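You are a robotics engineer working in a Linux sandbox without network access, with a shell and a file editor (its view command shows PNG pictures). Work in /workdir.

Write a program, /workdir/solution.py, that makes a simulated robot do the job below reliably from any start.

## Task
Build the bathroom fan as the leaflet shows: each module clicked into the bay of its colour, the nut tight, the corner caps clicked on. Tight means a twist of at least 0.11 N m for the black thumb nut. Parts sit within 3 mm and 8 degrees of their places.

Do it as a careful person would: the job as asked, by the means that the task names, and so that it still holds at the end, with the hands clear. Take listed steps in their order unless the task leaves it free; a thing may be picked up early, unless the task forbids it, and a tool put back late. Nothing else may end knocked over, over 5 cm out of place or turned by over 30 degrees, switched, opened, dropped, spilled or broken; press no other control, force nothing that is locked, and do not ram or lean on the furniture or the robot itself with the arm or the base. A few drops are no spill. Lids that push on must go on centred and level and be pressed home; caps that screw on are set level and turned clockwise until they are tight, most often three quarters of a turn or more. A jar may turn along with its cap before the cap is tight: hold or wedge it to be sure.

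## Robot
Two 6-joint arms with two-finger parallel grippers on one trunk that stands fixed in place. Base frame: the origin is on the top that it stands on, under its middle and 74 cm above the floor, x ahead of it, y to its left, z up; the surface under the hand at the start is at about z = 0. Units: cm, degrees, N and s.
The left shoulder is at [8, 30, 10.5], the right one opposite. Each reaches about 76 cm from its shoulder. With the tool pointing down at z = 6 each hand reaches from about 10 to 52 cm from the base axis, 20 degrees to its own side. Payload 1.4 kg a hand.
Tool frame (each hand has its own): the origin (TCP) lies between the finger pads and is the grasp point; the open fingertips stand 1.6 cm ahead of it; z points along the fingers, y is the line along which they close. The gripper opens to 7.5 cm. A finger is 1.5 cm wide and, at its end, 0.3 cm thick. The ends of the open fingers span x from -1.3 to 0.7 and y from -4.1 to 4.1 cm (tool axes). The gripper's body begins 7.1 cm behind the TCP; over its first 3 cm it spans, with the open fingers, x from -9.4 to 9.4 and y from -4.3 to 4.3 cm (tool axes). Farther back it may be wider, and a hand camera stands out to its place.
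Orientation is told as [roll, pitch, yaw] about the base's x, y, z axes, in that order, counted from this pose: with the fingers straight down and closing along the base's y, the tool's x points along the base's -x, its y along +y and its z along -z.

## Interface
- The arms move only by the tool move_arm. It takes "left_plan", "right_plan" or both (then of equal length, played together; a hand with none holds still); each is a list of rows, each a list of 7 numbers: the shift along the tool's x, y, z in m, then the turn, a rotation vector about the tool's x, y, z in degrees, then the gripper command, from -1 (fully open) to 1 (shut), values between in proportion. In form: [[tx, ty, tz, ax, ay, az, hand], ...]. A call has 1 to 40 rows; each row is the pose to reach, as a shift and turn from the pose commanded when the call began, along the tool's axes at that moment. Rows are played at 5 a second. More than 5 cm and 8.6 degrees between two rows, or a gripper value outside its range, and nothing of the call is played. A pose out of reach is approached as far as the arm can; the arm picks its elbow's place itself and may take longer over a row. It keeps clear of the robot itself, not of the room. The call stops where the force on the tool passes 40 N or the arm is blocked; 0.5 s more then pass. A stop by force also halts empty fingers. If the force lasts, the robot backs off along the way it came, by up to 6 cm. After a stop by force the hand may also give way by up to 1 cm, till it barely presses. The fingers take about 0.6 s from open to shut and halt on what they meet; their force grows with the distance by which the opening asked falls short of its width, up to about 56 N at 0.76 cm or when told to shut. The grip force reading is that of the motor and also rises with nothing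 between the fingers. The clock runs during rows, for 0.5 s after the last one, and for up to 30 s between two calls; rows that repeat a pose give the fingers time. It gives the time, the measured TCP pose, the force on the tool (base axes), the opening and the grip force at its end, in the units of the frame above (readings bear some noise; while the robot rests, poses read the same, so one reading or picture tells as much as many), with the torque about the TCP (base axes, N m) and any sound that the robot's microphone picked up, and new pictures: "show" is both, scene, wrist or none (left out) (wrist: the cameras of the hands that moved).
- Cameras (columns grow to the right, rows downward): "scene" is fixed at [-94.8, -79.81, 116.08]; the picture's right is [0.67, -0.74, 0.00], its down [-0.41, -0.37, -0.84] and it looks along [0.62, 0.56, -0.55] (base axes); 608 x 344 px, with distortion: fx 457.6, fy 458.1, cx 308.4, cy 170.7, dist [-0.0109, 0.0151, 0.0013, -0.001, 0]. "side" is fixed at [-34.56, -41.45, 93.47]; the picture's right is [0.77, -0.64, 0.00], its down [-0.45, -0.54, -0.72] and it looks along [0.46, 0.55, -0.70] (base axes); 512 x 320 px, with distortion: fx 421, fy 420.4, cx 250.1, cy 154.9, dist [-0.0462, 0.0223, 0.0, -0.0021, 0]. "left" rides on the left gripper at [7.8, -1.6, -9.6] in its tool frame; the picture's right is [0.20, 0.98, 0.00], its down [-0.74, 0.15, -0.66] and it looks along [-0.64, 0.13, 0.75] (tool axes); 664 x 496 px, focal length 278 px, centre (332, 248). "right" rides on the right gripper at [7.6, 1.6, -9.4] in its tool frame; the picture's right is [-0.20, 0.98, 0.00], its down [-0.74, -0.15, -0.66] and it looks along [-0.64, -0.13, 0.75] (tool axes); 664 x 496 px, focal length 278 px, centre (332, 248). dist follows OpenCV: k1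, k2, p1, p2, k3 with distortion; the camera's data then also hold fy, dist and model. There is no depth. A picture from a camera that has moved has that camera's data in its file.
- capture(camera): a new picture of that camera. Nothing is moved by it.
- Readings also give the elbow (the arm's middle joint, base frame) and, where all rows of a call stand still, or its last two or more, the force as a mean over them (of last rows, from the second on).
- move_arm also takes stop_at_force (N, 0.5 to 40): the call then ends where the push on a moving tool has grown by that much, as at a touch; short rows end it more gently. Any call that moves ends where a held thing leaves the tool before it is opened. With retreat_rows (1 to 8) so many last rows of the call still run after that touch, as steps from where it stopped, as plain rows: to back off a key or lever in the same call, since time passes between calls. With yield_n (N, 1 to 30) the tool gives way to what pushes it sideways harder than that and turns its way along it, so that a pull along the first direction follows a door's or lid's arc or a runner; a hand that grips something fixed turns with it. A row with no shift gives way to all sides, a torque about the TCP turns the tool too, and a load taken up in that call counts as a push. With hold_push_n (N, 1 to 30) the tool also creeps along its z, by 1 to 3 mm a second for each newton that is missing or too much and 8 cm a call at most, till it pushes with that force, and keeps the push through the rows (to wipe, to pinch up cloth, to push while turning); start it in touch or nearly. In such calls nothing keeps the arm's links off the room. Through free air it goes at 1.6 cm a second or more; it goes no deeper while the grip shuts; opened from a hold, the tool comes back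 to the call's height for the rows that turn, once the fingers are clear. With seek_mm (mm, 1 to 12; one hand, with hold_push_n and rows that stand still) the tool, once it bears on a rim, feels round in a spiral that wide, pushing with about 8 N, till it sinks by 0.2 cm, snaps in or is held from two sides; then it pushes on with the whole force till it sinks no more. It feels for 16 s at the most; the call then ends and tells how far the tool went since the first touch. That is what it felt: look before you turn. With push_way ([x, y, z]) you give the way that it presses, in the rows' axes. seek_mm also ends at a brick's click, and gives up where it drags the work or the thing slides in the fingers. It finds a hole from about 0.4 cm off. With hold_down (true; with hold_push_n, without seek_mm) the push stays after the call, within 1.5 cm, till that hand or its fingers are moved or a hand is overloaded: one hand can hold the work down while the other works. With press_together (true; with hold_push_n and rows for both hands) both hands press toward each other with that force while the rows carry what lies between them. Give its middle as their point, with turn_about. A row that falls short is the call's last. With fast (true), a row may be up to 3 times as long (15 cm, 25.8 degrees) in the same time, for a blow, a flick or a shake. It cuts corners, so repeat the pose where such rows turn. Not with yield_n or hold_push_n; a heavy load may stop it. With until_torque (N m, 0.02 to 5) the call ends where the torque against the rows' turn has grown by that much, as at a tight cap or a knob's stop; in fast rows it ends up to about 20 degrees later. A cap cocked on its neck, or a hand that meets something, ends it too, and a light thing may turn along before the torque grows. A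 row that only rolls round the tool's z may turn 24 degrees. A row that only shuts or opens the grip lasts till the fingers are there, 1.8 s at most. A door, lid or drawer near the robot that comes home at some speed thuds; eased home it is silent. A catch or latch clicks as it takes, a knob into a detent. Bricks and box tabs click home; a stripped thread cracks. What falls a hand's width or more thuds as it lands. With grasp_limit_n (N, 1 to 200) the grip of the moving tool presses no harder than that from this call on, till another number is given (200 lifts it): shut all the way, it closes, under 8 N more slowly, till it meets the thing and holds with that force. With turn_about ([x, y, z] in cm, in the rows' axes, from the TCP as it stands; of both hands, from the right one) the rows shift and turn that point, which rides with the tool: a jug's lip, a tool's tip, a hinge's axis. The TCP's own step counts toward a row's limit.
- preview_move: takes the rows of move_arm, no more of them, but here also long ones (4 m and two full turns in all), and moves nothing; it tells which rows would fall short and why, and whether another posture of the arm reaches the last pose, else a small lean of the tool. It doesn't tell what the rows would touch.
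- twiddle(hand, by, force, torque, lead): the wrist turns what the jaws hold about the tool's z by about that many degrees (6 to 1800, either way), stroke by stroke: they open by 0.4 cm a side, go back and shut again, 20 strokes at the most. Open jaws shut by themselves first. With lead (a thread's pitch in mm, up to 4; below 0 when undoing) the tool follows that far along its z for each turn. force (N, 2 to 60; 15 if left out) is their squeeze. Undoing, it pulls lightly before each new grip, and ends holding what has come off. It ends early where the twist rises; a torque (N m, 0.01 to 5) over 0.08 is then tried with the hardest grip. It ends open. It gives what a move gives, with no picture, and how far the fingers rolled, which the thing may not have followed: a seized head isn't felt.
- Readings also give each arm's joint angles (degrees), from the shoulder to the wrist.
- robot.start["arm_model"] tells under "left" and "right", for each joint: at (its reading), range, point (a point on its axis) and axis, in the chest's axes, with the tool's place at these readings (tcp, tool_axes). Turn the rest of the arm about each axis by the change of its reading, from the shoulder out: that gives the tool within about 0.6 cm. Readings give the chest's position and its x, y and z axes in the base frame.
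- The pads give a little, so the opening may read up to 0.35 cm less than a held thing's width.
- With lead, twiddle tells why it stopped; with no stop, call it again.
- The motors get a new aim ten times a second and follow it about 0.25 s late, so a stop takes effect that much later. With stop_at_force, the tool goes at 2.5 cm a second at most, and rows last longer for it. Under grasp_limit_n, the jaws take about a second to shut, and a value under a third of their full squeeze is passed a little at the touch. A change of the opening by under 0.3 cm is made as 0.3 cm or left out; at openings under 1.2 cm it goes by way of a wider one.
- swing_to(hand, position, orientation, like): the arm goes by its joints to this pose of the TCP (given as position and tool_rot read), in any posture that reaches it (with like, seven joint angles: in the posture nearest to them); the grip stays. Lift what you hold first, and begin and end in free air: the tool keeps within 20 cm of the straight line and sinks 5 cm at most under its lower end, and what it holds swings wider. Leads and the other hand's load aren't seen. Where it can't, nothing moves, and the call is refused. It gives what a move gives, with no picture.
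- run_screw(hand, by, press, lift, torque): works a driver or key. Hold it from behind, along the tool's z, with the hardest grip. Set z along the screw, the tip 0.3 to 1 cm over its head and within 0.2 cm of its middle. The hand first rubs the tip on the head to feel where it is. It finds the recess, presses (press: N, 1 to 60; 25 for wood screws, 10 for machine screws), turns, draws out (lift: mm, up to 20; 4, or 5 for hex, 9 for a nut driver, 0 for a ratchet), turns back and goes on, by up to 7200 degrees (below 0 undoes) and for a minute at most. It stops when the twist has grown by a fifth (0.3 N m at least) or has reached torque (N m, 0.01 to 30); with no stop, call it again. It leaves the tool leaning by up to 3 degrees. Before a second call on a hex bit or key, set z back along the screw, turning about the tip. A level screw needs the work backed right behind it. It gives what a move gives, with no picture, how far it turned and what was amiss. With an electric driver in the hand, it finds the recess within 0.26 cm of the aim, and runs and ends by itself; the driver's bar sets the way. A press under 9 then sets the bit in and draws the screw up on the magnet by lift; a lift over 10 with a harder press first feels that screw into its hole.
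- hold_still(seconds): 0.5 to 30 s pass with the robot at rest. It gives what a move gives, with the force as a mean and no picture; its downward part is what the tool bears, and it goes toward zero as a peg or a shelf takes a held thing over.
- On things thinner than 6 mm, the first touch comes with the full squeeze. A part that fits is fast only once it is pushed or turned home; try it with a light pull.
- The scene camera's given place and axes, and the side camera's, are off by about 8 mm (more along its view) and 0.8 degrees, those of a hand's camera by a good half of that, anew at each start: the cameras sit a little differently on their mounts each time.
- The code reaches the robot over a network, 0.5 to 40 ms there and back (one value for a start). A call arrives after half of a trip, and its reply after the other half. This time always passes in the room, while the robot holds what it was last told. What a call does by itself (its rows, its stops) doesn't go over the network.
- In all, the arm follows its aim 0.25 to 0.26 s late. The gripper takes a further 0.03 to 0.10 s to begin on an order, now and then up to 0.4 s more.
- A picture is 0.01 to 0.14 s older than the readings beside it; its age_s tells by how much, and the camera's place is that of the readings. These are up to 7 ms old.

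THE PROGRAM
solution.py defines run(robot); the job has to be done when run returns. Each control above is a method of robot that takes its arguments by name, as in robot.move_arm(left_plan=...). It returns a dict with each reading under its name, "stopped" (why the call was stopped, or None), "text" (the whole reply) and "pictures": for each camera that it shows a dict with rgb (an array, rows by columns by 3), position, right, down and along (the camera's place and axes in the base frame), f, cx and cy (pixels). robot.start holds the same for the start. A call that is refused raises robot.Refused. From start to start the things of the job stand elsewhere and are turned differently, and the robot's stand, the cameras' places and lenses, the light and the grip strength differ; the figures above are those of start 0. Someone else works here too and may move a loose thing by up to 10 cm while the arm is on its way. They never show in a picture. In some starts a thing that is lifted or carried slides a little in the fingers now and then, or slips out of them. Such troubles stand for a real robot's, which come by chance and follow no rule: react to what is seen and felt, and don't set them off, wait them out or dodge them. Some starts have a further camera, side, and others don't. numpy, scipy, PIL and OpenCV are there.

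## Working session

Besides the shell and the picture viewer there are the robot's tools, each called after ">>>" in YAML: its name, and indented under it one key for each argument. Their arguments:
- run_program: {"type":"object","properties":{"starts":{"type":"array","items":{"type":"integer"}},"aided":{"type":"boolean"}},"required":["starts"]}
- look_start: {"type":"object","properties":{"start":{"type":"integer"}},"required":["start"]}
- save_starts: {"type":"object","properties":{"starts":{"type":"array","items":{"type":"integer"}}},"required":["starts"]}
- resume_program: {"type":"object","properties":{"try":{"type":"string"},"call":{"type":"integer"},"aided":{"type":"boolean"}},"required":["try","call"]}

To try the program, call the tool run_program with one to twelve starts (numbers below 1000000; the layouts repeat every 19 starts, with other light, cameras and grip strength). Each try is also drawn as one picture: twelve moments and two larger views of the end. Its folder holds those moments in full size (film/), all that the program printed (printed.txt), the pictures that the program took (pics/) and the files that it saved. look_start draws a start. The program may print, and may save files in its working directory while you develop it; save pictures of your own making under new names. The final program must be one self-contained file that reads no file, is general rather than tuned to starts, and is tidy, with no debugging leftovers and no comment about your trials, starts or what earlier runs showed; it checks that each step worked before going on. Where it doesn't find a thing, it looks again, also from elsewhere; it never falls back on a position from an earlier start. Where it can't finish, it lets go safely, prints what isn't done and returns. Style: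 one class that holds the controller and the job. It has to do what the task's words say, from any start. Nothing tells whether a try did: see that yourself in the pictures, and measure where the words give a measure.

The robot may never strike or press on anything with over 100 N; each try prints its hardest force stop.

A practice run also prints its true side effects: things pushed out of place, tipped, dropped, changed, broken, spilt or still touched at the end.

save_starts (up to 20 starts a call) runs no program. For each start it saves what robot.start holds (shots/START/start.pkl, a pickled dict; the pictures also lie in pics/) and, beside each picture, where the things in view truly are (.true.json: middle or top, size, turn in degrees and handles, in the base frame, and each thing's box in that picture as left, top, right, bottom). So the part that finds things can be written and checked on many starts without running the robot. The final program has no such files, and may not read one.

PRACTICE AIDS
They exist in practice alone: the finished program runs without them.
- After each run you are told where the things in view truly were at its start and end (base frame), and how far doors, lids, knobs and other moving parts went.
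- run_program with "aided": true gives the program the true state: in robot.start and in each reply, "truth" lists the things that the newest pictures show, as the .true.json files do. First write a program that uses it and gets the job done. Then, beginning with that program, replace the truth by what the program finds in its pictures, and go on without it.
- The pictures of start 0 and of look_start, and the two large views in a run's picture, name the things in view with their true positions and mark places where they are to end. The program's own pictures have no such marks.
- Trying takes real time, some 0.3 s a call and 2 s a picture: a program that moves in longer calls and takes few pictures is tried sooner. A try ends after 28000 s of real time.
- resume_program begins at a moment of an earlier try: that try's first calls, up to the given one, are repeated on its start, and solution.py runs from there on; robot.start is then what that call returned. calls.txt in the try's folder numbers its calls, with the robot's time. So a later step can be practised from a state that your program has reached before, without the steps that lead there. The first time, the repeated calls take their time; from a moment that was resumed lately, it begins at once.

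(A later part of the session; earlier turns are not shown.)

```bash
cd /workdir; sed -n '118,400p' layouts.txt | sed -e 's/\[[0-9.]*, [0-9.]*, [0-9.]*\] \(-\?[0-9.]*\) 0 $/\1/' -e 's/     / /' | awk '/^==/{printf "\n%s\n",$0; next} /scene/{print; next} {printf "%s;",$0}' | sed 's/grey corner //g; s/fan //g'
```

```text
== start 7 L [39.8, 29.47, 11.5] [-0.5, 0.7, 0.0] R [38.58, -22.13, 12.63] [0.0, 1.6, 0.1] chest [0.0, 0.01, 10.49] sh [6.0, 30.0, -4.09] [6.0, -30.0, -4.09]
   scene [-10.67   4.6   61.82] (344, 608, 3) L 278.4 (496, 664, 3) R 278.4 False
 motor [35.2, 63.9, 3.6] -55.0; grey impeller [14.5, 46.1, 1.2] -47.0; grille [36.1, 49.4, 1.9] -84.0; green timer module [37.9, 1.4, 0.9] 71.0; orange terminal block [43.2, 32.0, 0.9] -102.0; black capacitor [20.8, 4.0, 0.9] -171.0; blue damp sensor [24.0, 10.1, 0.9] -104.0; black thumb nut [28.4, 3.2, 0.7] 28.0; cap [38.7, -4.2, 0.7] 158.0; cap [34.7, 37.5, 0.7] 168.0; cap [34.0, -1.2, 0.7] 93.0; cap [25.2, -5.8, 0.7] 129.0; carton [52.0, -27.0, 8.5] -99.0; housing [26.5, 25.0, 5.9] -90.0; leaflet [57.3, 36.7, 13.3] -87.0;
== start 8 L [39.79, 29.55, 12.49] [-0.4, 0.8, 0.0] R [38.86, -22.18, 12.7] [-0.4, 0.4, 0.1] chest [0.01, -0.02, 10.51] sh [6.0, 30.0, -4.09] [6.0, -30.0, -4.09]
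   scene [-9.83  4.02 62.12] (344, 608, 3) L 278.4 (496, 664, 3) R 278.4 False
 motor [15.5, 53.2, 3.6] 58.0; grey impeller [22.5, 66.1, 1.2] -78.0; grille [33.5, 46.5, 1.9] -90.0; green timer module [42.2, 30.1, 0.9] 152.0; orange terminal block [42.7, 16.1, 0.9] -64.0; black capacitor [25.3, 8.0, 0.9] 14.0; blue damp sensor [35.0, 9.6, 0.9] 173.0; black thumb nut [42.0, 10.0, 0.7] -92.0; cap [40.8, -1.5, 0.7] -143.0; cap [45.2, -1.3, 0.7] 90.0; cap [2.4, 13.4, 0.7] -78.0; cap [28.0, -4.1, 0.7] 32.0; carton [52.0, -27.0, 8.5] -99.0; housing [26.5, 25.0, 5.9] -90.0; leaflet [56.5, 24.6, 13.3] -92.0;
== start 9 L [39.59, 29.53, 11.35] [-0.4, 1.2, 0.3] R [15.96, -54.06, 11.92] [-0.4, 0.4, -0.1] chest [0.0, -0.0, 10.5] sh [6.0, 30.0, -4.09] [6.0, -30.0, -4.09]
   scene [-8.77 -1.99 62.26] (344, 608, 3) L 278.4 (496, 664, 3) R 278.4 [-12.33  72.6   87.59]
 motor [53.2, -36.2, 3.6] 152.0; grey impeller [55.3, -62.8, 1.2] 67.0; grille [33.2, -52.5, 1.9] -43.0; green timer module [20.8, -13.2, 0.9] 178.0; orange terminal block [39.0, -17.7, 0.9] 36.0; black capacitor [33.0, -16.5, 0.9] -42.0; blue damp sensor [12.4, -20.8, 0.9] 22.0; black thumb nut [12.4, -34.4, 0.7] -91.0; cap [26.3, -14.8, 0.7] -145.0; cap [14.8, -15.0, 0.7] 142.0; cap [24.4, -9.1, 0.7] -22.0; cap [29.5, -6.7, 0.7] 128.0; leaflet [1.3, -53.2, 13.3] 134.0; housing [27.2, -29.3, 5.9] 135.0;
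== start 10 L [39.77, 29.54, 12.41] [-0.5, 0.9, 0.2] R [38.91, -22.21, 12.85] [-0.4, -0.1, 0.1] chest [0.01, -0.01, 10.5] sh [6.0, 30.0, -4.09] [6.0, -30.0, -4.09]
   scene [-9.93  3.73 61.89] (344, 608, 3) L 278.4 (496, 664, 3) R 278.4 [  15.64 -203.35   57.86]
 motor [40.5, 26.4, 3.6] 70.0; grey impeller [12.8, 59.6, 1.2] 46.0; grille [32.7, 46.1, 1.9] -119.0; green timer module [39.3, 16.7, 0.9] 51.0; orange terminal block [38.3, -0.9, 0.9] 36.0; black capacitor [29.2, 9.8, 0.9] -111.0; blue damp sensor [20.2, 5.6, 0.9] -122.0; black thumb nut [35.7, 11.6, 0.7] -165.0; cap [11.0, 4.5, 0.7] 154.0; cap [19.9, -14.5, 0.7] 101.0; cap [43.5, -10.2, 0.7] 68.0; cap [48.1, 6.0, 0.7] 162.0; carton [52.0, -27.0, 8.5] -99.0; housing [26.5, 25.0, 5.9] -90.0; leaflet [62.0, 34.1, 13.3] -88.0;
== start 11 L [39.75, 29.55, 11.26] [-0.5, 0.8, 0.2] R [39.74, -29.51, 11.9] [0.4, 1.8, -0.2] chest [-0.0, -0.01, 10.5] sh [6.0, 30.0, -4.09] [6.0, -30.0, -4.09]
   scene [-55.4   43.9  138.96] (344, 608, 3) L 278.4 (496, 664, 3) R 278.4 [-147.37  -24.04  156.59]
 motor [44.3, 19.3, 3.6] 59.0; grey impeller [51.2, 16.6, 1.2] -158.0; grille [58.8, -4.8, 1.9] -170.0; green timer module [37.4, 16.4, 0.9] -43.0; orange terminal block [8.0, -2.8, 0.9] -108.0; black capacitor [30.8, -10.1, 0.9] 7.0; blue damp sensor [1.9, 9.3, 0.9] 100.0; black thumb nut [23.6, 21.2, 0.7] 52.0; cap [41.4, -11.0, 0.7] 165.0; cap [16.9, -17.2, 0.7] 131.0; cap [25.5, -13.1, 0.7] 65.0; cap [15.8, 19.8, 0.7] 139.0; housing [35.0, 3.5, 5.9] -180.0;
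== start 12 L [39.72, 29.58, 12.41] [-0.3, 0.9, 0.1] R [38.82, -22.25, 13.27] [-0.6, -1.1, -0.2] chest [0.01, -0.0, 10.48] sh [6.0, 30.0, -4.09] [6.0, -30.0, -4.09]
   scene [-11.9    5.08  61.37] (344, 608, 3) L 278.4 (496, 664, 3) R 278.4 [  -0.48 -197.45   99.86]
 motor [2.7, 43.3, 3.6] 60.0; grey impeller [21.3, 65.5, 1.2] -146.0; grille [33.5, 47.1, 1.9] -91.0; green timer module [27.9, 3.3, 0.9] -4.0; orange terminal block [29.6, -2.6, 0.9] -132.0; black capacitor [40.7, 28.9, 0.9] 172.0; blue damp sensor [28.9, 7.8, 0.9] -152.0; black thumb nut [40.3, 22.5, 0.7] 67.0; cap [36.6, 11.5, 0.7] 163.0; cap [39.3, 4.9, 0.7] -27.0; cap [21.1, -3.3, 0.7] 113.0; cap [35.7, -2.0, 0.7] 62.0; carton [52.2, -26.7, 8.5] -99.0; housing [26.5, 25.0, 5.9] -90.0; leaflet [57.4, 26.8, 13.3] -85.0;
== start 13 L [39.64, 29.49, 12.19] [-0.6, 1.1, 0.0] R [38.8, -22.29, 13.21] [-0.6, -0.9, -0.1] chest [-0.01, 0.0, 10.49] sh [6.0, 30.0, -4.09] [6.0, -30.0, -4.09]
   scene [-9.8   2.91 61.63] (344, 608, 3) L 278.4 (496, 664, 3) R 278.4 [  28.09 -123.66   51.93]
 motor [17.6, 46.6, 3.6] 41.0; grey impeller [30.9, 64.9, 1.2] 89.0; grille [34.6, 47.9, 1.9] 81.0; green timer module [17.4, -9.5, 0.9] 92.0; orange terminal block [23.4, 10.9, 0.9] 4.0; black capacitor [40.2, 23.4, 0.9] 162.0; blue damp sensor [35.9, 7.5, 0.9] -141.0; black thumb nut [7.3, 13.7, 0.7] -77.0; cap [28.9, 10.9, 0.7] 83.0; cap [39.0, -16.4, 0.7] 92.0; cap [11.7, -2.9, 0.7] 74.0; cap [21.6, 5.9, 0.7] 178.0; carton [52.1, -26.9, 8.5] -99.0; housing [26.5, 25.0, 5.9] -90.0; leaflet [61.8, 12.9, 13.3] -90.0;
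== start 14 L [39.69, 29.57, 11.97] [-0.4, 1.0, 0.2] R [38.48, -22.12, 12.62] [0.2, 1.9, 0.2] chest [-0.0, -0.0, 10.49] sh [6.0, 30.0, -4.09] [6.0, -30.0, -4.09]
   scene [-9.09  4.03 62.82] (344, 608, 3) L 278.4 (496, 664, 3) R 278.4 [ 47.04 306.09 156.23]
 motor [21.6, 63.4, 3.6] 178.0; grey impeller [13.0, 53.6, 1.2] 34.0; grille [36.7, 49.9, 1.9] 93.0; green timer module [45.3, 19.7, 0.9] -141.0; orange terminal block [31.0, 11.7, 0.9] 110.0; black capacitor [25.6, 4.0, 0.9] -108.0; blue damp sensor [23.4, -2.5, 0.9] 18.0; black thumb nut [43.7, 7.7, 0.7] 65.0; cap [13.9, 19.0, 0.7] -51.0; cap [31.6, -0.1, 0.7] 129.0; cap [38.6, 6.5, 0.7] -16.0; cap [41.4, 26.8, 0.7] -154.0; carton [52.0, -27.0, 8.5] -99.0; housing [26.5, 25.0, 5.9] -90.0; leaflet [60.9, 25.0, 13.3] -90.0;
== start 15 L [39.58, 29.48, 12.26] [-0.5, 1.2, 0.0] R [38.83, -22.27, 13.02] [-0.5, -0.5, 0.0] chest [-0.01, -0.01, 10.49] sh [6.0, 30.0, -4.09] [6.0, -30.0, -4.09]
   scene [-9.48  3.82 62.33] (344, 608, 3) L 278.4 (496, 664, 3) R 278.4 False
 motor [16.0, 47.2, 3.6] 169.0; grey impeller [24.6, 67.5, 1.2] 178.0; grille [33.9, 47.7, 1.9] -64.0; green timer module [29.6, -4.4, 0.9] -41.0; orange terminal block [45.1, -6.4, 0.9] -93.0; black capacitor [9.4, 18.0, 0.9] -149.0; blue damp sensor [32.7, 10.5, 0.9] -165.0; black thumb nut [22.9, -2.2, 0.7] -72.0; cap [15.9, 24.5, 0.7] 177.0; cap [31.5, 6.4, 0.7] -10.0; cap [24.2, 11.1, 0.7] 27.0; cap [22.6, 1.9, 0.7] -155.0; carton [52.0, -26.9, 8.5] -99.0; housing [26.5, 25.0, 5.9] -90.0; leaflet [58.8, 23.3, 13.3] -93.0;
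== start 16 L [39.23, 29.56, 12.11] [-0.3, 2.1, 0.1] R [38.86, -22.09, 12.66] [-0.4, 0.4, -0.7] chest [-0.0, -0.0, 10.49] sh [6.0, 30.0, -4.09] [6.0, -30.0, -4.09]
   scene [-8.25  2.2  62.9 ] (344, 608, 3) L 278.4 (496, 664, 3) R 278.4 False
 motor [43.4, 24.6, 3.6] -70.0; grey impeller [19.7, 51.3, 1.2] 151.0; grille [40.8, 46.6, 1.9] 90.0; green timer module [47.3, 10.3, 0.9] 117.0; orange terminal block [18.7, 1.1, 0.9] 176.0; blue damp sensor [28.4, 6.5, 0.9] 129.0; black thumb nut [13.0, 12.6, 0.7] 141.0; cap [15.9, -10.5, 0.7] -89.0; cap [23.0, 8.6, 0.7] 46.0; cap [39.8, 17.4, 0.7] 90.0; cap [48.0, 4.0, 0.7] 42.0; carton [52.0, -27.0, 8.5] -99.0; housing [26.5, 25.0, 5.9] -90.0; leaflet [62.6, 18.6, 13.3] -89.0;
== start 17 L [39.61, 29.56, 12.23] [-0.3, 1.2, 0.2] R [38.86, -22.08, 12.84] [-0.2, 0.1, 0.2] chest [-0.01, -0.0, 10.52] sh [6.0, 30.0, -4.09] [6.0, -30.0, -4.09]
   scene [-9.68  3.7  61.6 ] (344, 608, 3) L 278.4 (496, 664, 3) R 278.4 [-23.14 -59.21  98.31]
 motor [13.7, 46.5, 3.6] -21.0; grey impeller [20.7, 66.9, 1.2] 53.0; grille [27.0, 48.5, 1.9] -89.0; green timer module [19.7, -12.7, 0.9] -13.0; orange terminal block [15.5, 4.8, 0.9] 5.0; black capacitor [11.6, 23.3, 0.9] 16.0; blue damp sensor [41.7, 24.6, 0.9] 9.0; black thumb nut [25.1, -12.7, 0.7] 14.0; cap [31.2, -10.6, 0.7] -51.0; cap [41.6, 34.5, 0.7] -1.0; cap [42.2, 20.5, 0.7] -157.0; cap [24.7, 5.5, 0.7] -63.0; carton [52.0, -27.0, 8.5] -99.0; housing [26.5, 25.0, 5.9] -90.0; leaflet [58.8, 29.6, 13.3] -100.0;
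== start 18 L [39.81, 29.47, 10.37] [-0.6, 0.7, 0.1] R [38.9, -22.19, 12.5] [-0.4, 0.6, 0.1] chest [0.02, -0.02, 10.5] sh [6.0, 30.0, -4.09] [6.0, -30.0, -4.09]
   scene [-8.95  3.05 62.46] (344, 608, 3) L 278.4 (496, 664, 3) R 278.4 False
 motor [42.4, 32.3, 3.6] -78.0; grey impeller [13.3, 55.6, 1.2] -105.0; grille [40.4, 51.6, 1.9] -47.0; green timer module [33.2, -4.6, 0.9] -33.0; orange terminal block [28.1, 0.7, 0.9] -152.0; black capacitor [11.5, -1.0, 0.9] -51.0; blue damp sensor [16.7, -6.1, 0.9] 45.0; black thumb nut [41.7, 23.4, 0.7] -131.0; cap [36.8, 13.4, 0.7] -169.0; cap [30.5, 9.6, 0.7] 116.0; cap [26.4, 5.1, 0.7] 39.0; cap [38.6, -10.8, 0.7] 176.0; carton [52.0, -27.0, 8.5] -99.0; housing [26.5, 25.0, 5.9] -90.0; leaflet [57.9, 15.4, 13.3] -94.0;
```

View /workdir/viz/scenes_a.png

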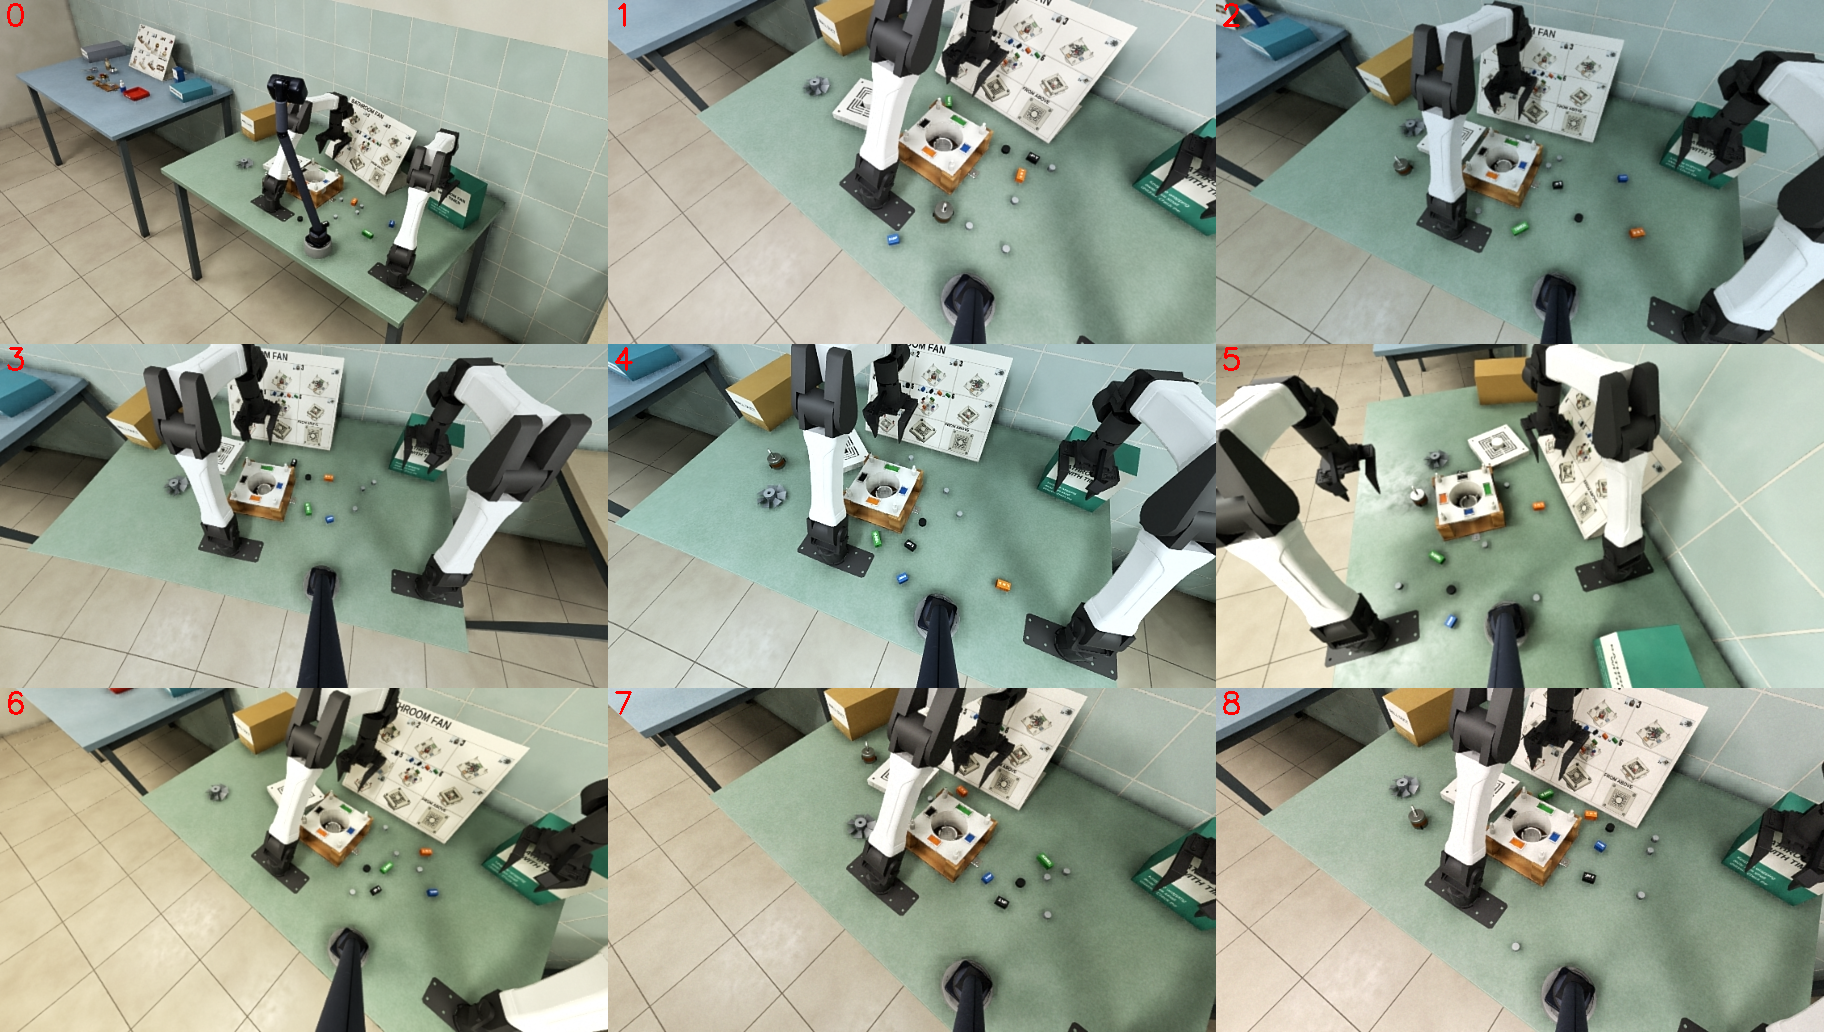

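View /workdir/viz/scenes_b.png

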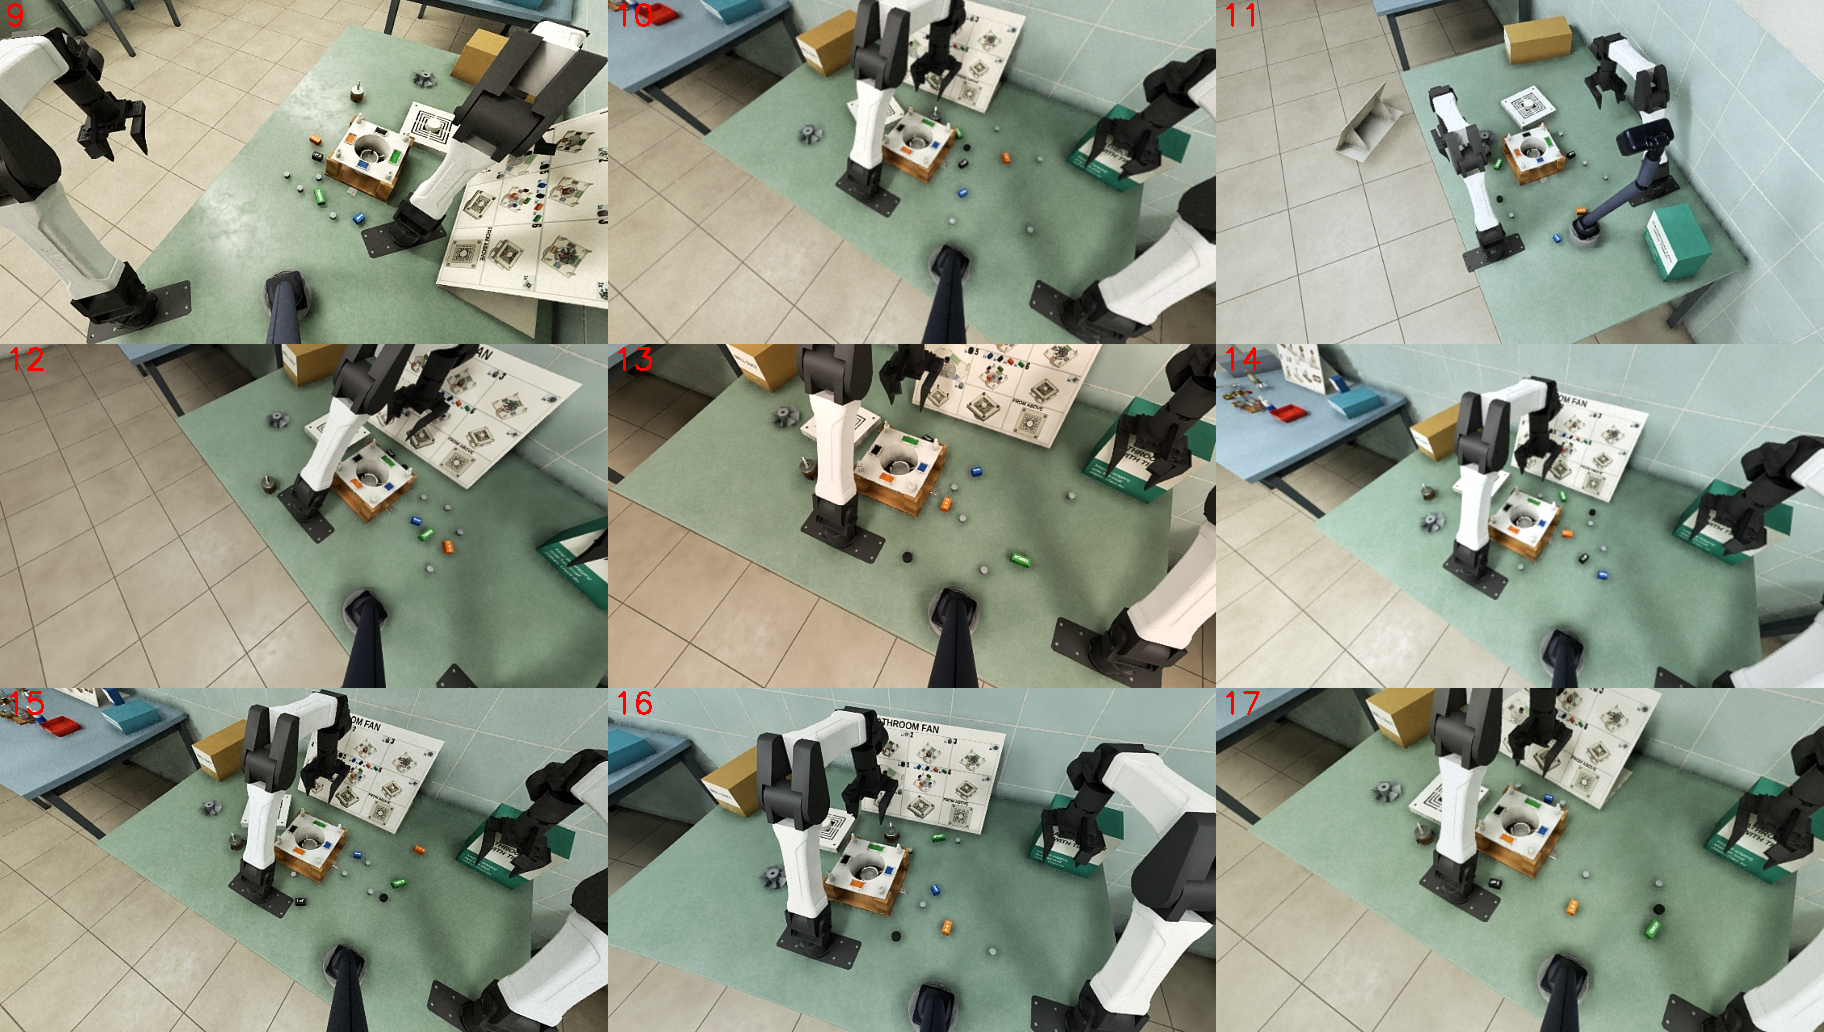

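```bash
cd /workdir; mkdir -p dev; cat > dev/base.py <<'EOF'
import numpy as np, cv2, pickle
from scipy.spatial.transform import Rotation as Rot
R0 = np.diag([-1.0, 1.0, -1.0])
def rpy(r): return Rot.from_euler('xyz', r, degrees=True).as_matrix() @ R0
def torpy(R): return Rot.from_matrix(R @ R0).as_euler('xyz', degrees=True)
class Ex:
    def __init__(s, robot):
        s.r = robot; s.last = robot.start; s.log = []
        s.cmd = {h: s.pose(h) for h in ('left', 'right')}
        s.g = {'left': -1.0, 'right': -1.0}
    def pose(s, h): return np.array(s.last[h + '_position']), rpy(s.last[h + '_tool_rot'])
    def go(s, h, p, R, g=None, step=3.0, hold=1, **kw):
        p0, Ra = s.cmd[h]; p = np.array(p, float)
        if g is not None: s.g[h] = g
        d = Ra.T @ (p - p0); w = Rot.from_matrix(Ra.T @ R).as_rotvec(degrees=True)
        n = int(max(1, np.ceil(np.linalg.norm(d) / step), np.ceil(np.linalg.norm(w) / 7)))
        rows = [[*(d * k / n / 100), *(w * k / n), s.g[h]] for k in range(1, n + 1)]
        rows += [rows[-1]] * hold
        s.last = s.r.move_arm(**{h + '_plan': [[float(x) for x in r] for r in rows]}, **kw)
        s.cmd[h] = (p, R)
        print('go', h, np.round(p, 2), np.round(torpy(R), 1), '->', s.last[h + '_position'], s.last[h + '_tool_rot'], s.last[h + '_force'], s.last[h + '_joint angles'], s.last['stopped'])
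        return s.last
    def snap(s, h, tag=''):
        r = s.r.capture(camera=h)
        s.log.append((tag, h, dict(s.last), r))
        return r
    def save(s): pickle.dump(s.log, open('log.pkl', 'wb'))
EOF
cat dev/base.py > solution.py; cat >> solution.py <<'EOF'
def run(robot):
    e = Ex(robot)
    print([a for a in dir(robot) if not a.startswith('_')])
    e.go('left', [38, 29, 25], rpy([0, 0, 0]))
    print(e.last['text'])
    r = e.snap('left'); print({k: v for k, v in r.items() if k != 'pictures'})
    e.go('left', [42, 26, 36], rpy([0, -60, -10])); e.snap('left')
    e.go('left', [46, 30, 34], rpy([0, -60, -10])); e.snap('left')
    e.go('left', [46, 19, 34], rpy([0, -60, -10])); e.snap('left')
    e.go('left', [44, 9, 34], rpy([0, -60, -10])); e.snap('left')
    e.go('left', [44, 9, 25], rpy([0, -60, -10])); e.snap('left')
    e.go('left', [46, 19, 25], rpy([0, -60, -10])); e.snap('left')
    e.go('left', [46, 30, 25], rpy([0, -60, -10])); e.snap('left')
    e.go('left', [34, 27, 20], rpy([0, 0, 0])); e.snap('left')
    e.go('left', [30, 27, 16], rpy([0, 20, 0])); e.snap('left')
    e.go('left', [28, 27, 22], rpy([0, 0, 0])); e.snap('left')
    e.go('left', [24, 46, 18], rpy([0, 0, 30])); e.snap('left')
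    e.go('left', [22, 62, 14], rpy([0, 0, 60])); e.snap('left')
    e.go('left', [22, 64, 8], rpy([0, 0, 60])); e.snap('left')
    e.save()
EOF
```

```text
(no output)
```

>>> run_program:
  starts: [0]
  aided: true

```text
start 0: the program ran to its end; ended at 24 s after 28 calls; force stops 2, the hardest at 45 N; side effects: xfan grille is still touched; picture: runs/002_start0/film.png
truly, at the start (base frame, cm): fan motor middle [15.5, 42.9, 3.6], turned 175.0 degrees; grey impeller middle [20.5, 63.3, 1.2], turned 104.0 degrees; fan grille middle [32.7, 47.2, 1.9], turned -83.0 degrees; green timer module middle [18.1, -9.2, 0.9], turned -92.0 degrees; orange terminal block middle [30.6, 6.7, 0.9], turned 16.0 degrees; black capacitor middle [11.6, 6.5, 0.9], turned -110.0 degrees; blue damp sensor middle [29.2, -12.7, 0.9], turned -71.0 degrees; black thumb nut middle [7.8, 16.1, 0.7], turned 176.0 degrees; grey corner cap middle [18.1, 6.4, 0.7], turned -106.0 degrees; grey corner cap middle [26.0, 1.7, 0.7], turned 71.0 degrees; grey corner cap middle [30.5, 2.7, 0.7], turned -82.0 degrees; grey corner cap middle [28.5, 11.9, 0.7], turned 161.0 degrees; fan carton middle [52.0, -27.0, 8.5], turned -99.0 degrees; fan housing middle [26.5, 25.0, 5.9], turned -90.0 degrees; leaflet middle [57.6, 18.7, 13.3], turned -103.0 degrees
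truly, at the end (base frame, cm): fan motor middle [15.5, 42.9, 3.6], turned 175.0 degrees; grey impeller middle [20.5, 63.3, 1.2], turned 104.0 degrees; fan grille middle [32.1, 48.6, 1.9], turned -83.0 degrees; green timer module middle [18.1, -9.2, 0.9], turned -92.0 degrees; orange terminal block middle [30.6, 6.7, 0.9], turned 16.0 degrees; black capacitor middle [11.6, 6.5, 0.9], turned -110.0 degrees; blue damp sensor middle [29.2, -12.7, 0.9], turned -71.0 degrees; black thumb nut middle [7.8, 16.1, 0.7], turned 176.0 degrees; grey corner cap middle [18.1, 6.4, 0.7], turned -106.0 degrees; grey corner cap middle [26.0, 1.7, 0.7], turned 71.0 degrees; grey corner cap middle [30.5, 2.7, 0.7], turned -82.0 degrees; grey corner cap middle [28.5, 11.9, 0.7], turned 161.0 degrees; fan carton middle [52.0, -27.0, 8.5], turned -99.0 degrees; fan housing middle [27.4, 25.8, 6.4], turned -84.0 degrees; leaflet middle [57.6, 18.7, 13.3], turned -103.0 degrees; duct carton middle [52.0, 79.0, 6.0], turned -99.0 degrees
lt': 0, 'foot_top_z': [0.0, 17.0]}, {'name': 'fan housing', 'centre': [26.5, 25.0, 5.9], 'size': [16.0, 16.0, 9.8], 'yaw': -90.0, 'tilt': 0, 'foot_top_z': [1.0, 10.8]}, {'name': 'leaflet', 'centre': [57.6, 18.7, 13.3], 'size': [42.0, 19.3, 26.5], 'yaw': -103.0, 'tilt': 0, 'foot_top_z': [0.0, 26.5]}]}
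go left [42. 26. 36.] [ -0. -60. -10.] -> [43.16, 26.56, 26.4] [-1.0, -59.1, -8.4] [2.4, -0.5, 1.9] [3.1, -16.1, 0.0, 104.6, 32.6, 84.5, -2.7] None
go left [46. 30. 34.] [ -0. -60. -10.] -> [46.55, 30.35, 23.94] [-1.3, -58.8, -8.3] [-3.0, -0.7, -1.9] [-4.9, -9.5, 0.0, 104.8, 26.7, 77.5, -6.9] None
go left [46. 19. 34.] [ -0. -60. -10.] -> [46.82, 19.47, 24.1] [-0.5, -59.2, -9.7] [-4.7, 1.8, -3.9] [16.1, -6.9, 0.0, 102.7, 25.1, 94.9, 3.3] None
go left [44.  9. 34.] [ -0. -60. -10.] -> [45.11, 9.5, 24.59] [-1.0, -60.2, -9.4] [-1.9, 3.1, -2.4] [33.9, -1.3, 0.0, 96.7, 26.6, 110.2, 12.7] None
go left [44.  9. 25.] [ -0. -60. -10.] -> [45.15, 9.34, 16.18] [-1.2, -60.4, -9.1] [0.9, -0.7, 1.5] [34.2, -0.7, 0.0, 115.4, 7.1, 110.4, 12.9] None
go left [46. 19. 25.] [ -0. -60. -10.] -> [47.3, 19.26, 15.09] [-0.7, -59.3, -8.8] [1.6, -0.7, -0.4] [16.5, -4.8, 0.0, 121.6, 4.2, 95.9, 3.9] None
go left [46. 30. 25.] [ -0. -60. -10.] -> [47.34, 30.25, 15.28] [-0.8, -60.0, -8.7] [2.2, -0.1, 0.3] [-4.5, -7.8, 0.0, 124.1, 4.5, 77.8, -6.7] None
go left [34. 27. 20.] [0. 0. 0.] -> [35.08, 27.11, 10.5] [-0.8, -0.4, 0.0] [-3.5, 0.2, -2.0] [4.6, 13.6, 0.0, 93.8, 72.1, 89.3, 4.5] None
go left [30. 27. 16.] [ 0. 20.  0.] -> [34.39, 27.17, 8.78] [-1.6, 8.8, -0.6] [5.6, 0.4, 16.6] [3.9, 21.0, 0.0, 90.3, 77.4, 87.9, 3.3] None
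go left [28. 27. 22.] [0. 0. 0.] -> [33.54, 27.04, 12.53] [-1.0, -9.9, -1.2] [11.4, 0.8, 2.6] [5.3, 1.4, 0.0, 102.3, 66.4, 89.7, 4.0] None
go left [24. 46. 18.] [ 0.  0. 30.] -> [27.94, 34.89, 10.11] [-23.8, 3.8, 22.5] [0.5, 1.4, -0.1] [-28.4, 3.6, 0.0, 110.4, 72.3, 66.7, -6.4] stopped in row 8 (left hand): the force on the tool passed its limit at 40 N (the readings are from after the stop); the commanded pose is now the measured one
go left [22. 62. 14.] [ 0.  0. 60.] -> [28.17, 46.19, 4.49] [-20.9, 20.0, 52.1] [2.1, -3.8, 14.3] [-49.5, 28.9, 0.0, 95.8, 74.3, 68.2, 2.6] None
go left [22. 64.  8.] [ 0.  0. 60.] -> [27.91, 45.15, 5.04] [-20.5, 25.2, 56.0] [2.0, 0.8, 2.5] [-49.8, 29.7, 0.0, 95.8, 77.4, 67.0, 6.2] stopped in row 4 (left hand): the force on the tool passed its limit at 45 N (the readings are from after the stop); the commanded pose is now the measured one
```

```bash
cd /workdir; ls runs/002_start0 runs/002_start0/*; cut -c1-700 runs/002_start0/printed.txt | head -32; head -c 1500 runs/002_start0/calls.txt
```

```text
runs/002_start0/calls.txt
runs/002_start0/film.png
runs/002_start0/log.pkl
runs/002_start0/printed.txt
runs/002_start0/solution.py

runs/002_start0:
calls.txt
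film
film.png
log.pkl
pics
printed.txt
solution.py

runs/002_start0/film:
00_0s.png
01_0s.png
02_5s.png
03_5s.png
04_11s.png
05_11s.png
06_17s.png
07_17s.png
08_22s.png
09_22s.png
10_24s.png
11_24s.png

runs/002_start0/pics:
000_left.json
000_left.png
000_right.json
000_right.png
000_scene.json
000_scene.png
000_side.json
000_side.png
002_left.json
002_left.png
004_left.json
004_left.png
006_left.json
006_left.png
009_left.json
009_left.png
011_left.json
011_left.png
013_left.json
013_left.png
016_left.json
016_left.png
018_left.json
018_left.png
020_left.json
020_left.png
023_left.json
023_left.png
025_left.json
025_left.png
027_left.json
027_left.png
030_left.json
030_left.png
032_left.json
032_left.png
['Refused', 'start']
go left [38. 29. 25.] [0. 0. 0.] -> [39.77, 29.39, 14.67] [-0.5, -0.3, -0.1] [-3.1, 1.8, -4.1] [0.7, 25.1, 0.0, 68.8, 85.8, 89.5, 0.7] None
clock: 1.0
left_position: [39.77, 29.39, 14.67]
left_tool_rot: [-0.5, -0.3, -0.1]
left_force: [-3.1, 1.8, -4.1]
left_ft_torque: [-0.03, -0.15, -0.06]
left_width: 7.5
left_grip_force: 0.1
left_joint angles: [0.7, 25.1, 0.0, 68.8, 85.8, 89.5, 0.7]
left_elbow: [19.2, 29.79, 34.41]
left hand out of reach, approached as far as the arm can: row 2 (row 2: joint 4 at its end (1 is at the shoulder); short by 1.1 cm and 0.0 degrees)
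right_position: [38.91, -22.15, 12.74]
right_tool_rot: [-0.3, 0.1, 0.1]
right_force: [0.7, -0.4, 0.4]
right_ft_torque: [0.03, 0.0, 0.0]
right_width: 7.5
right_grip_force: 0.1
right_joint angles: [12.0, 24.8, 0.0, 73.7, 81.6, 90.2, 11.9]
right_elbow: [18.79, -27.3, 34.51]
left joints allow a turn about the tool's z of: [120.0, -120.0]
chest position: [-0.0, -0.01, 10.52]
chest axes: [[1.0, 0.0, 0.0], [0.0, 1.0, 0.0], [0.0, 0.0, 1.0]]
{'stopped': None, 'text': 'taken', 'taken': '', 'truth': [{'name': 'fan motor', 'centre': [15.5, 42.9, 3.6], 'size': [4.9, 4.2, 7.2], 'yaw': 175.0, 'tilt': 0, 'foot_top_z': [0.0, 7.2]}, {'name': 'grey impeller', 'centre': [20.5, 63.3, 1.2], 'size': [8.3, 8.6, 2.4], 'yaw': 104.0, 'tilt': 0, 'foot_top_z': [0.0, 2.4]}, {'name': 'fan grille', 'centre': [32.7, 47.2, 1.9], 'size': [16.0, 16.0, 3.8], 'yaw': -83.0, 'tilt': 0, 'foot_top_z': [0.0, 3.8]}, {'name': 'green timer module', 'centre': [18.1, -9.2, 0.9], 'size': [4.2, 1.8, 1.7], 'yaw': -92.0, 'tilt': 0, 'foot_top_z': [0.0, 1.7]}, {'name': 'orange terminal block', 'centre': [30.6, 6.7, 0.9], 'size': [3.2, 1.8, 1.7], 'yaw': 16.0, 'tilt': 0, 'fo
go left [42. 26. 36.] [ -0. -60. -10.] -> [43.16, 26.56, 26.4] [-1.0, -59.1, -8.4] [2.4, -0.5, 1.9] [3.1, -16.1, 0.0, 104.6, 32.6, 84.5, -2.7] None
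go left [46. 30. 34.] [ -0. -60. -10.] -> [46.55, 30.35, 23.94] [-1.3, -58.8, -8.3] [-3.0, -0.7, -1.9] [-4.9, -9.5, 0.0, 104.8, 26.7, 77.5, -6.9] None
go left [46. 19. 34.] [ -0. -60. -10.] -> [46.82, 19.47, 24.1] [-0.5, -59.2, -9.7] [-4.7, 1.8, -3.9] [16.1, -6.9, 0.0, 102.7, 25.1, 94.9, 3.3] None
go left [44.  9. 34.] [ -0. -60. -10.] -> [45.11, 9.5, 24.59] [-1.0, -60.2, -9.4] [-1.9, 3.1, -2.4] [33.9, -1.3, 0.0, 96.7, 26.6, 110.2, 12.7] None
go left [44.  9. 25.] [ -0. -60. -10.] -> [45.15, 9.34, 16.18] [-1.2, -60.4, -9.1] [0.9, -0.7, 1.5] [34.2, -0.7, 0.0, 115.4, 7.1, 110.4, 12.9] None
go left [46. 19. 25.] [ -0. -60. -10.] -> [47.3, 19.26, 15.09] [-0.7, -59.3, -8.8] [1.6, -0.7, -0.4] [16.5, -4.8, 0.0, 121.6, 4.2, 95.9, 3.9] None
go left [46. 30. 25.] [ -0. -60. -10.] -> [47.34, 30.25, 15.28] [-0.8, -60.0, -8.7] [2.2, -0.1, 0.3] [-4.5, -7.8, 0.0, 124.1, 4.5, 77.8, -6.7] None
go left [34. 27. 20.] [0. 0. 0.] -> [35.08, 27.11, 10.5] [-0.8, -0.4, 0.0] [-3.5, 0.2, -2.0] [4.6, 13.6, 0.0, 93.8, 72.1, 89.3, 4.5] None
1 1.0 s move_arm
2 1.0 s capture
3 3.6 s move_arm
4 3.6 s capture
5 5.0 s move_arm
6 5.0 s capture
7 6.6 s move_arm
8 6.6 s capture
9 8.2 s move_arm
10 8.2 s capture
11 9.6 s move_arm
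12 9.6 s capture
13 11.2 s move_arm
14 11.2 s capture
15 12.8 s move_arm
16 12.8 s capture
17 15.3 s move_arm
18 15.4 s capture
19 16.7 s move_arm
20 16.8 s capture
21 18.1 s move_arm
22 18.2 s capture
23 20.3 s move_arm
24 20.3 s capture
25 22.3 s move_arm
26 22.3 s capture
27 23.6 s move_arm
28 23.7 s capture
```

```bash
cd /workdir; cat > dev/mont.py <<'EOF'
import sys,cv2,numpy as np
def mont(files,out,cols=3,scale=1.0,rot=False,crop=None):
    ims=[]
    for f in files:
        im=cv2.imread(f) if isinstance(f,str) else f
        if crop: im=im[crop[1]:crop[3],crop[0]:crop[2]]
        if rot: im=im[::-1,::-1]
        im=cv2.resize(im,None,fx=scale,fy=scale,interpolation=cv2.INTER_CUBIC if scale>1 else cv2.INTER_AREA).copy()
        if isinstance(f,str): cv2.putText(im,f.split('/')[-1][:-4],(3,14),0,0.5,(0,0,255),1)
        ims.append(im)
    H=max(i.shape[0] for i in ims);W=max(i.shape[1] for i in ims)
    ims=[cv2.copyMakeBorder(i,0,H-i.shape[0],0,W-i.shape[1],0) for i in ims]
    while len(ims)%cols: ims.append(ims[0]*0)
    cv2.imwrite(out,np.vstack([np.hstack(ims[i:i+cols]) for i in range(0,len(ims),cols)]))
if __name__=='__main__':
    import argparse
    a=argparse.ArgumentParser(); a.add_argument('f',nargs='+'); a.add_argument('-o',default='/workdir/viz/m.png'); a.add_argument('-c',type=int,default=3); a.add_argument('-s',type=float,default=1); a.add_argument('-r',action='store_true'); a.add_argument('--crop',type=int,nargs=4)
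    a=a.parse_args(); mont(a.f,a.o,a.c,a.s,a.r,a.crop)
EOF
cd runs/002_start0/pics; python3 ../../../dev/mont.py 004_left.png 006_left.png 009_left.png 011_left.png 013_left.png 016_left.png -r
```

```text
(no output)
```

View /workdir/viz/m.png

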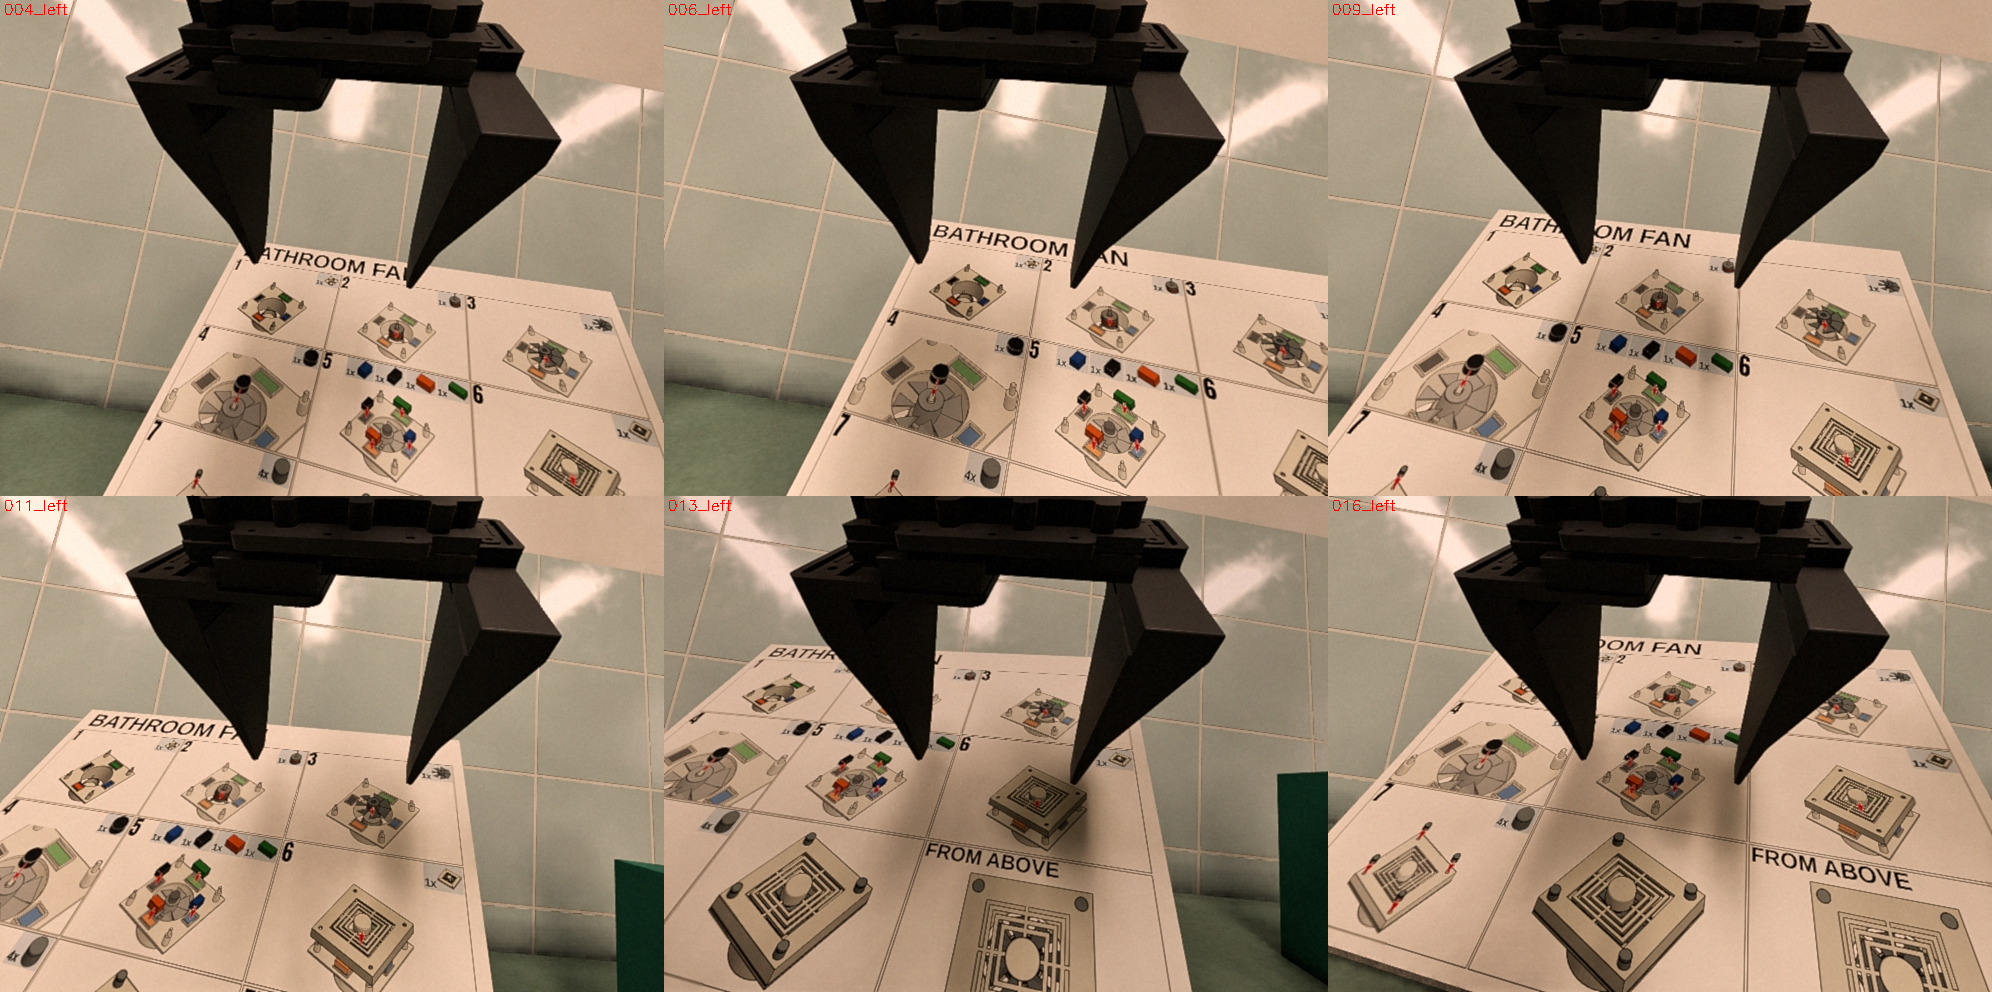

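```bash
cd /workdir/runs/002_start0/pics; ls *left.png | tr '\n' ' '; python3 ../../../dev/mont.py 020_left.png 023_left.png 025_left.png 027_left.png -r -c 2
```

```text
000_left.png 002_left.png 004_left.png 006_left.png 009_left.png 011_left.png 013_left.png 016_left.png 018_left.png 020_left.png 023_left.png 025_left.png 027_left.png 030_left.png 032_left.png 
```

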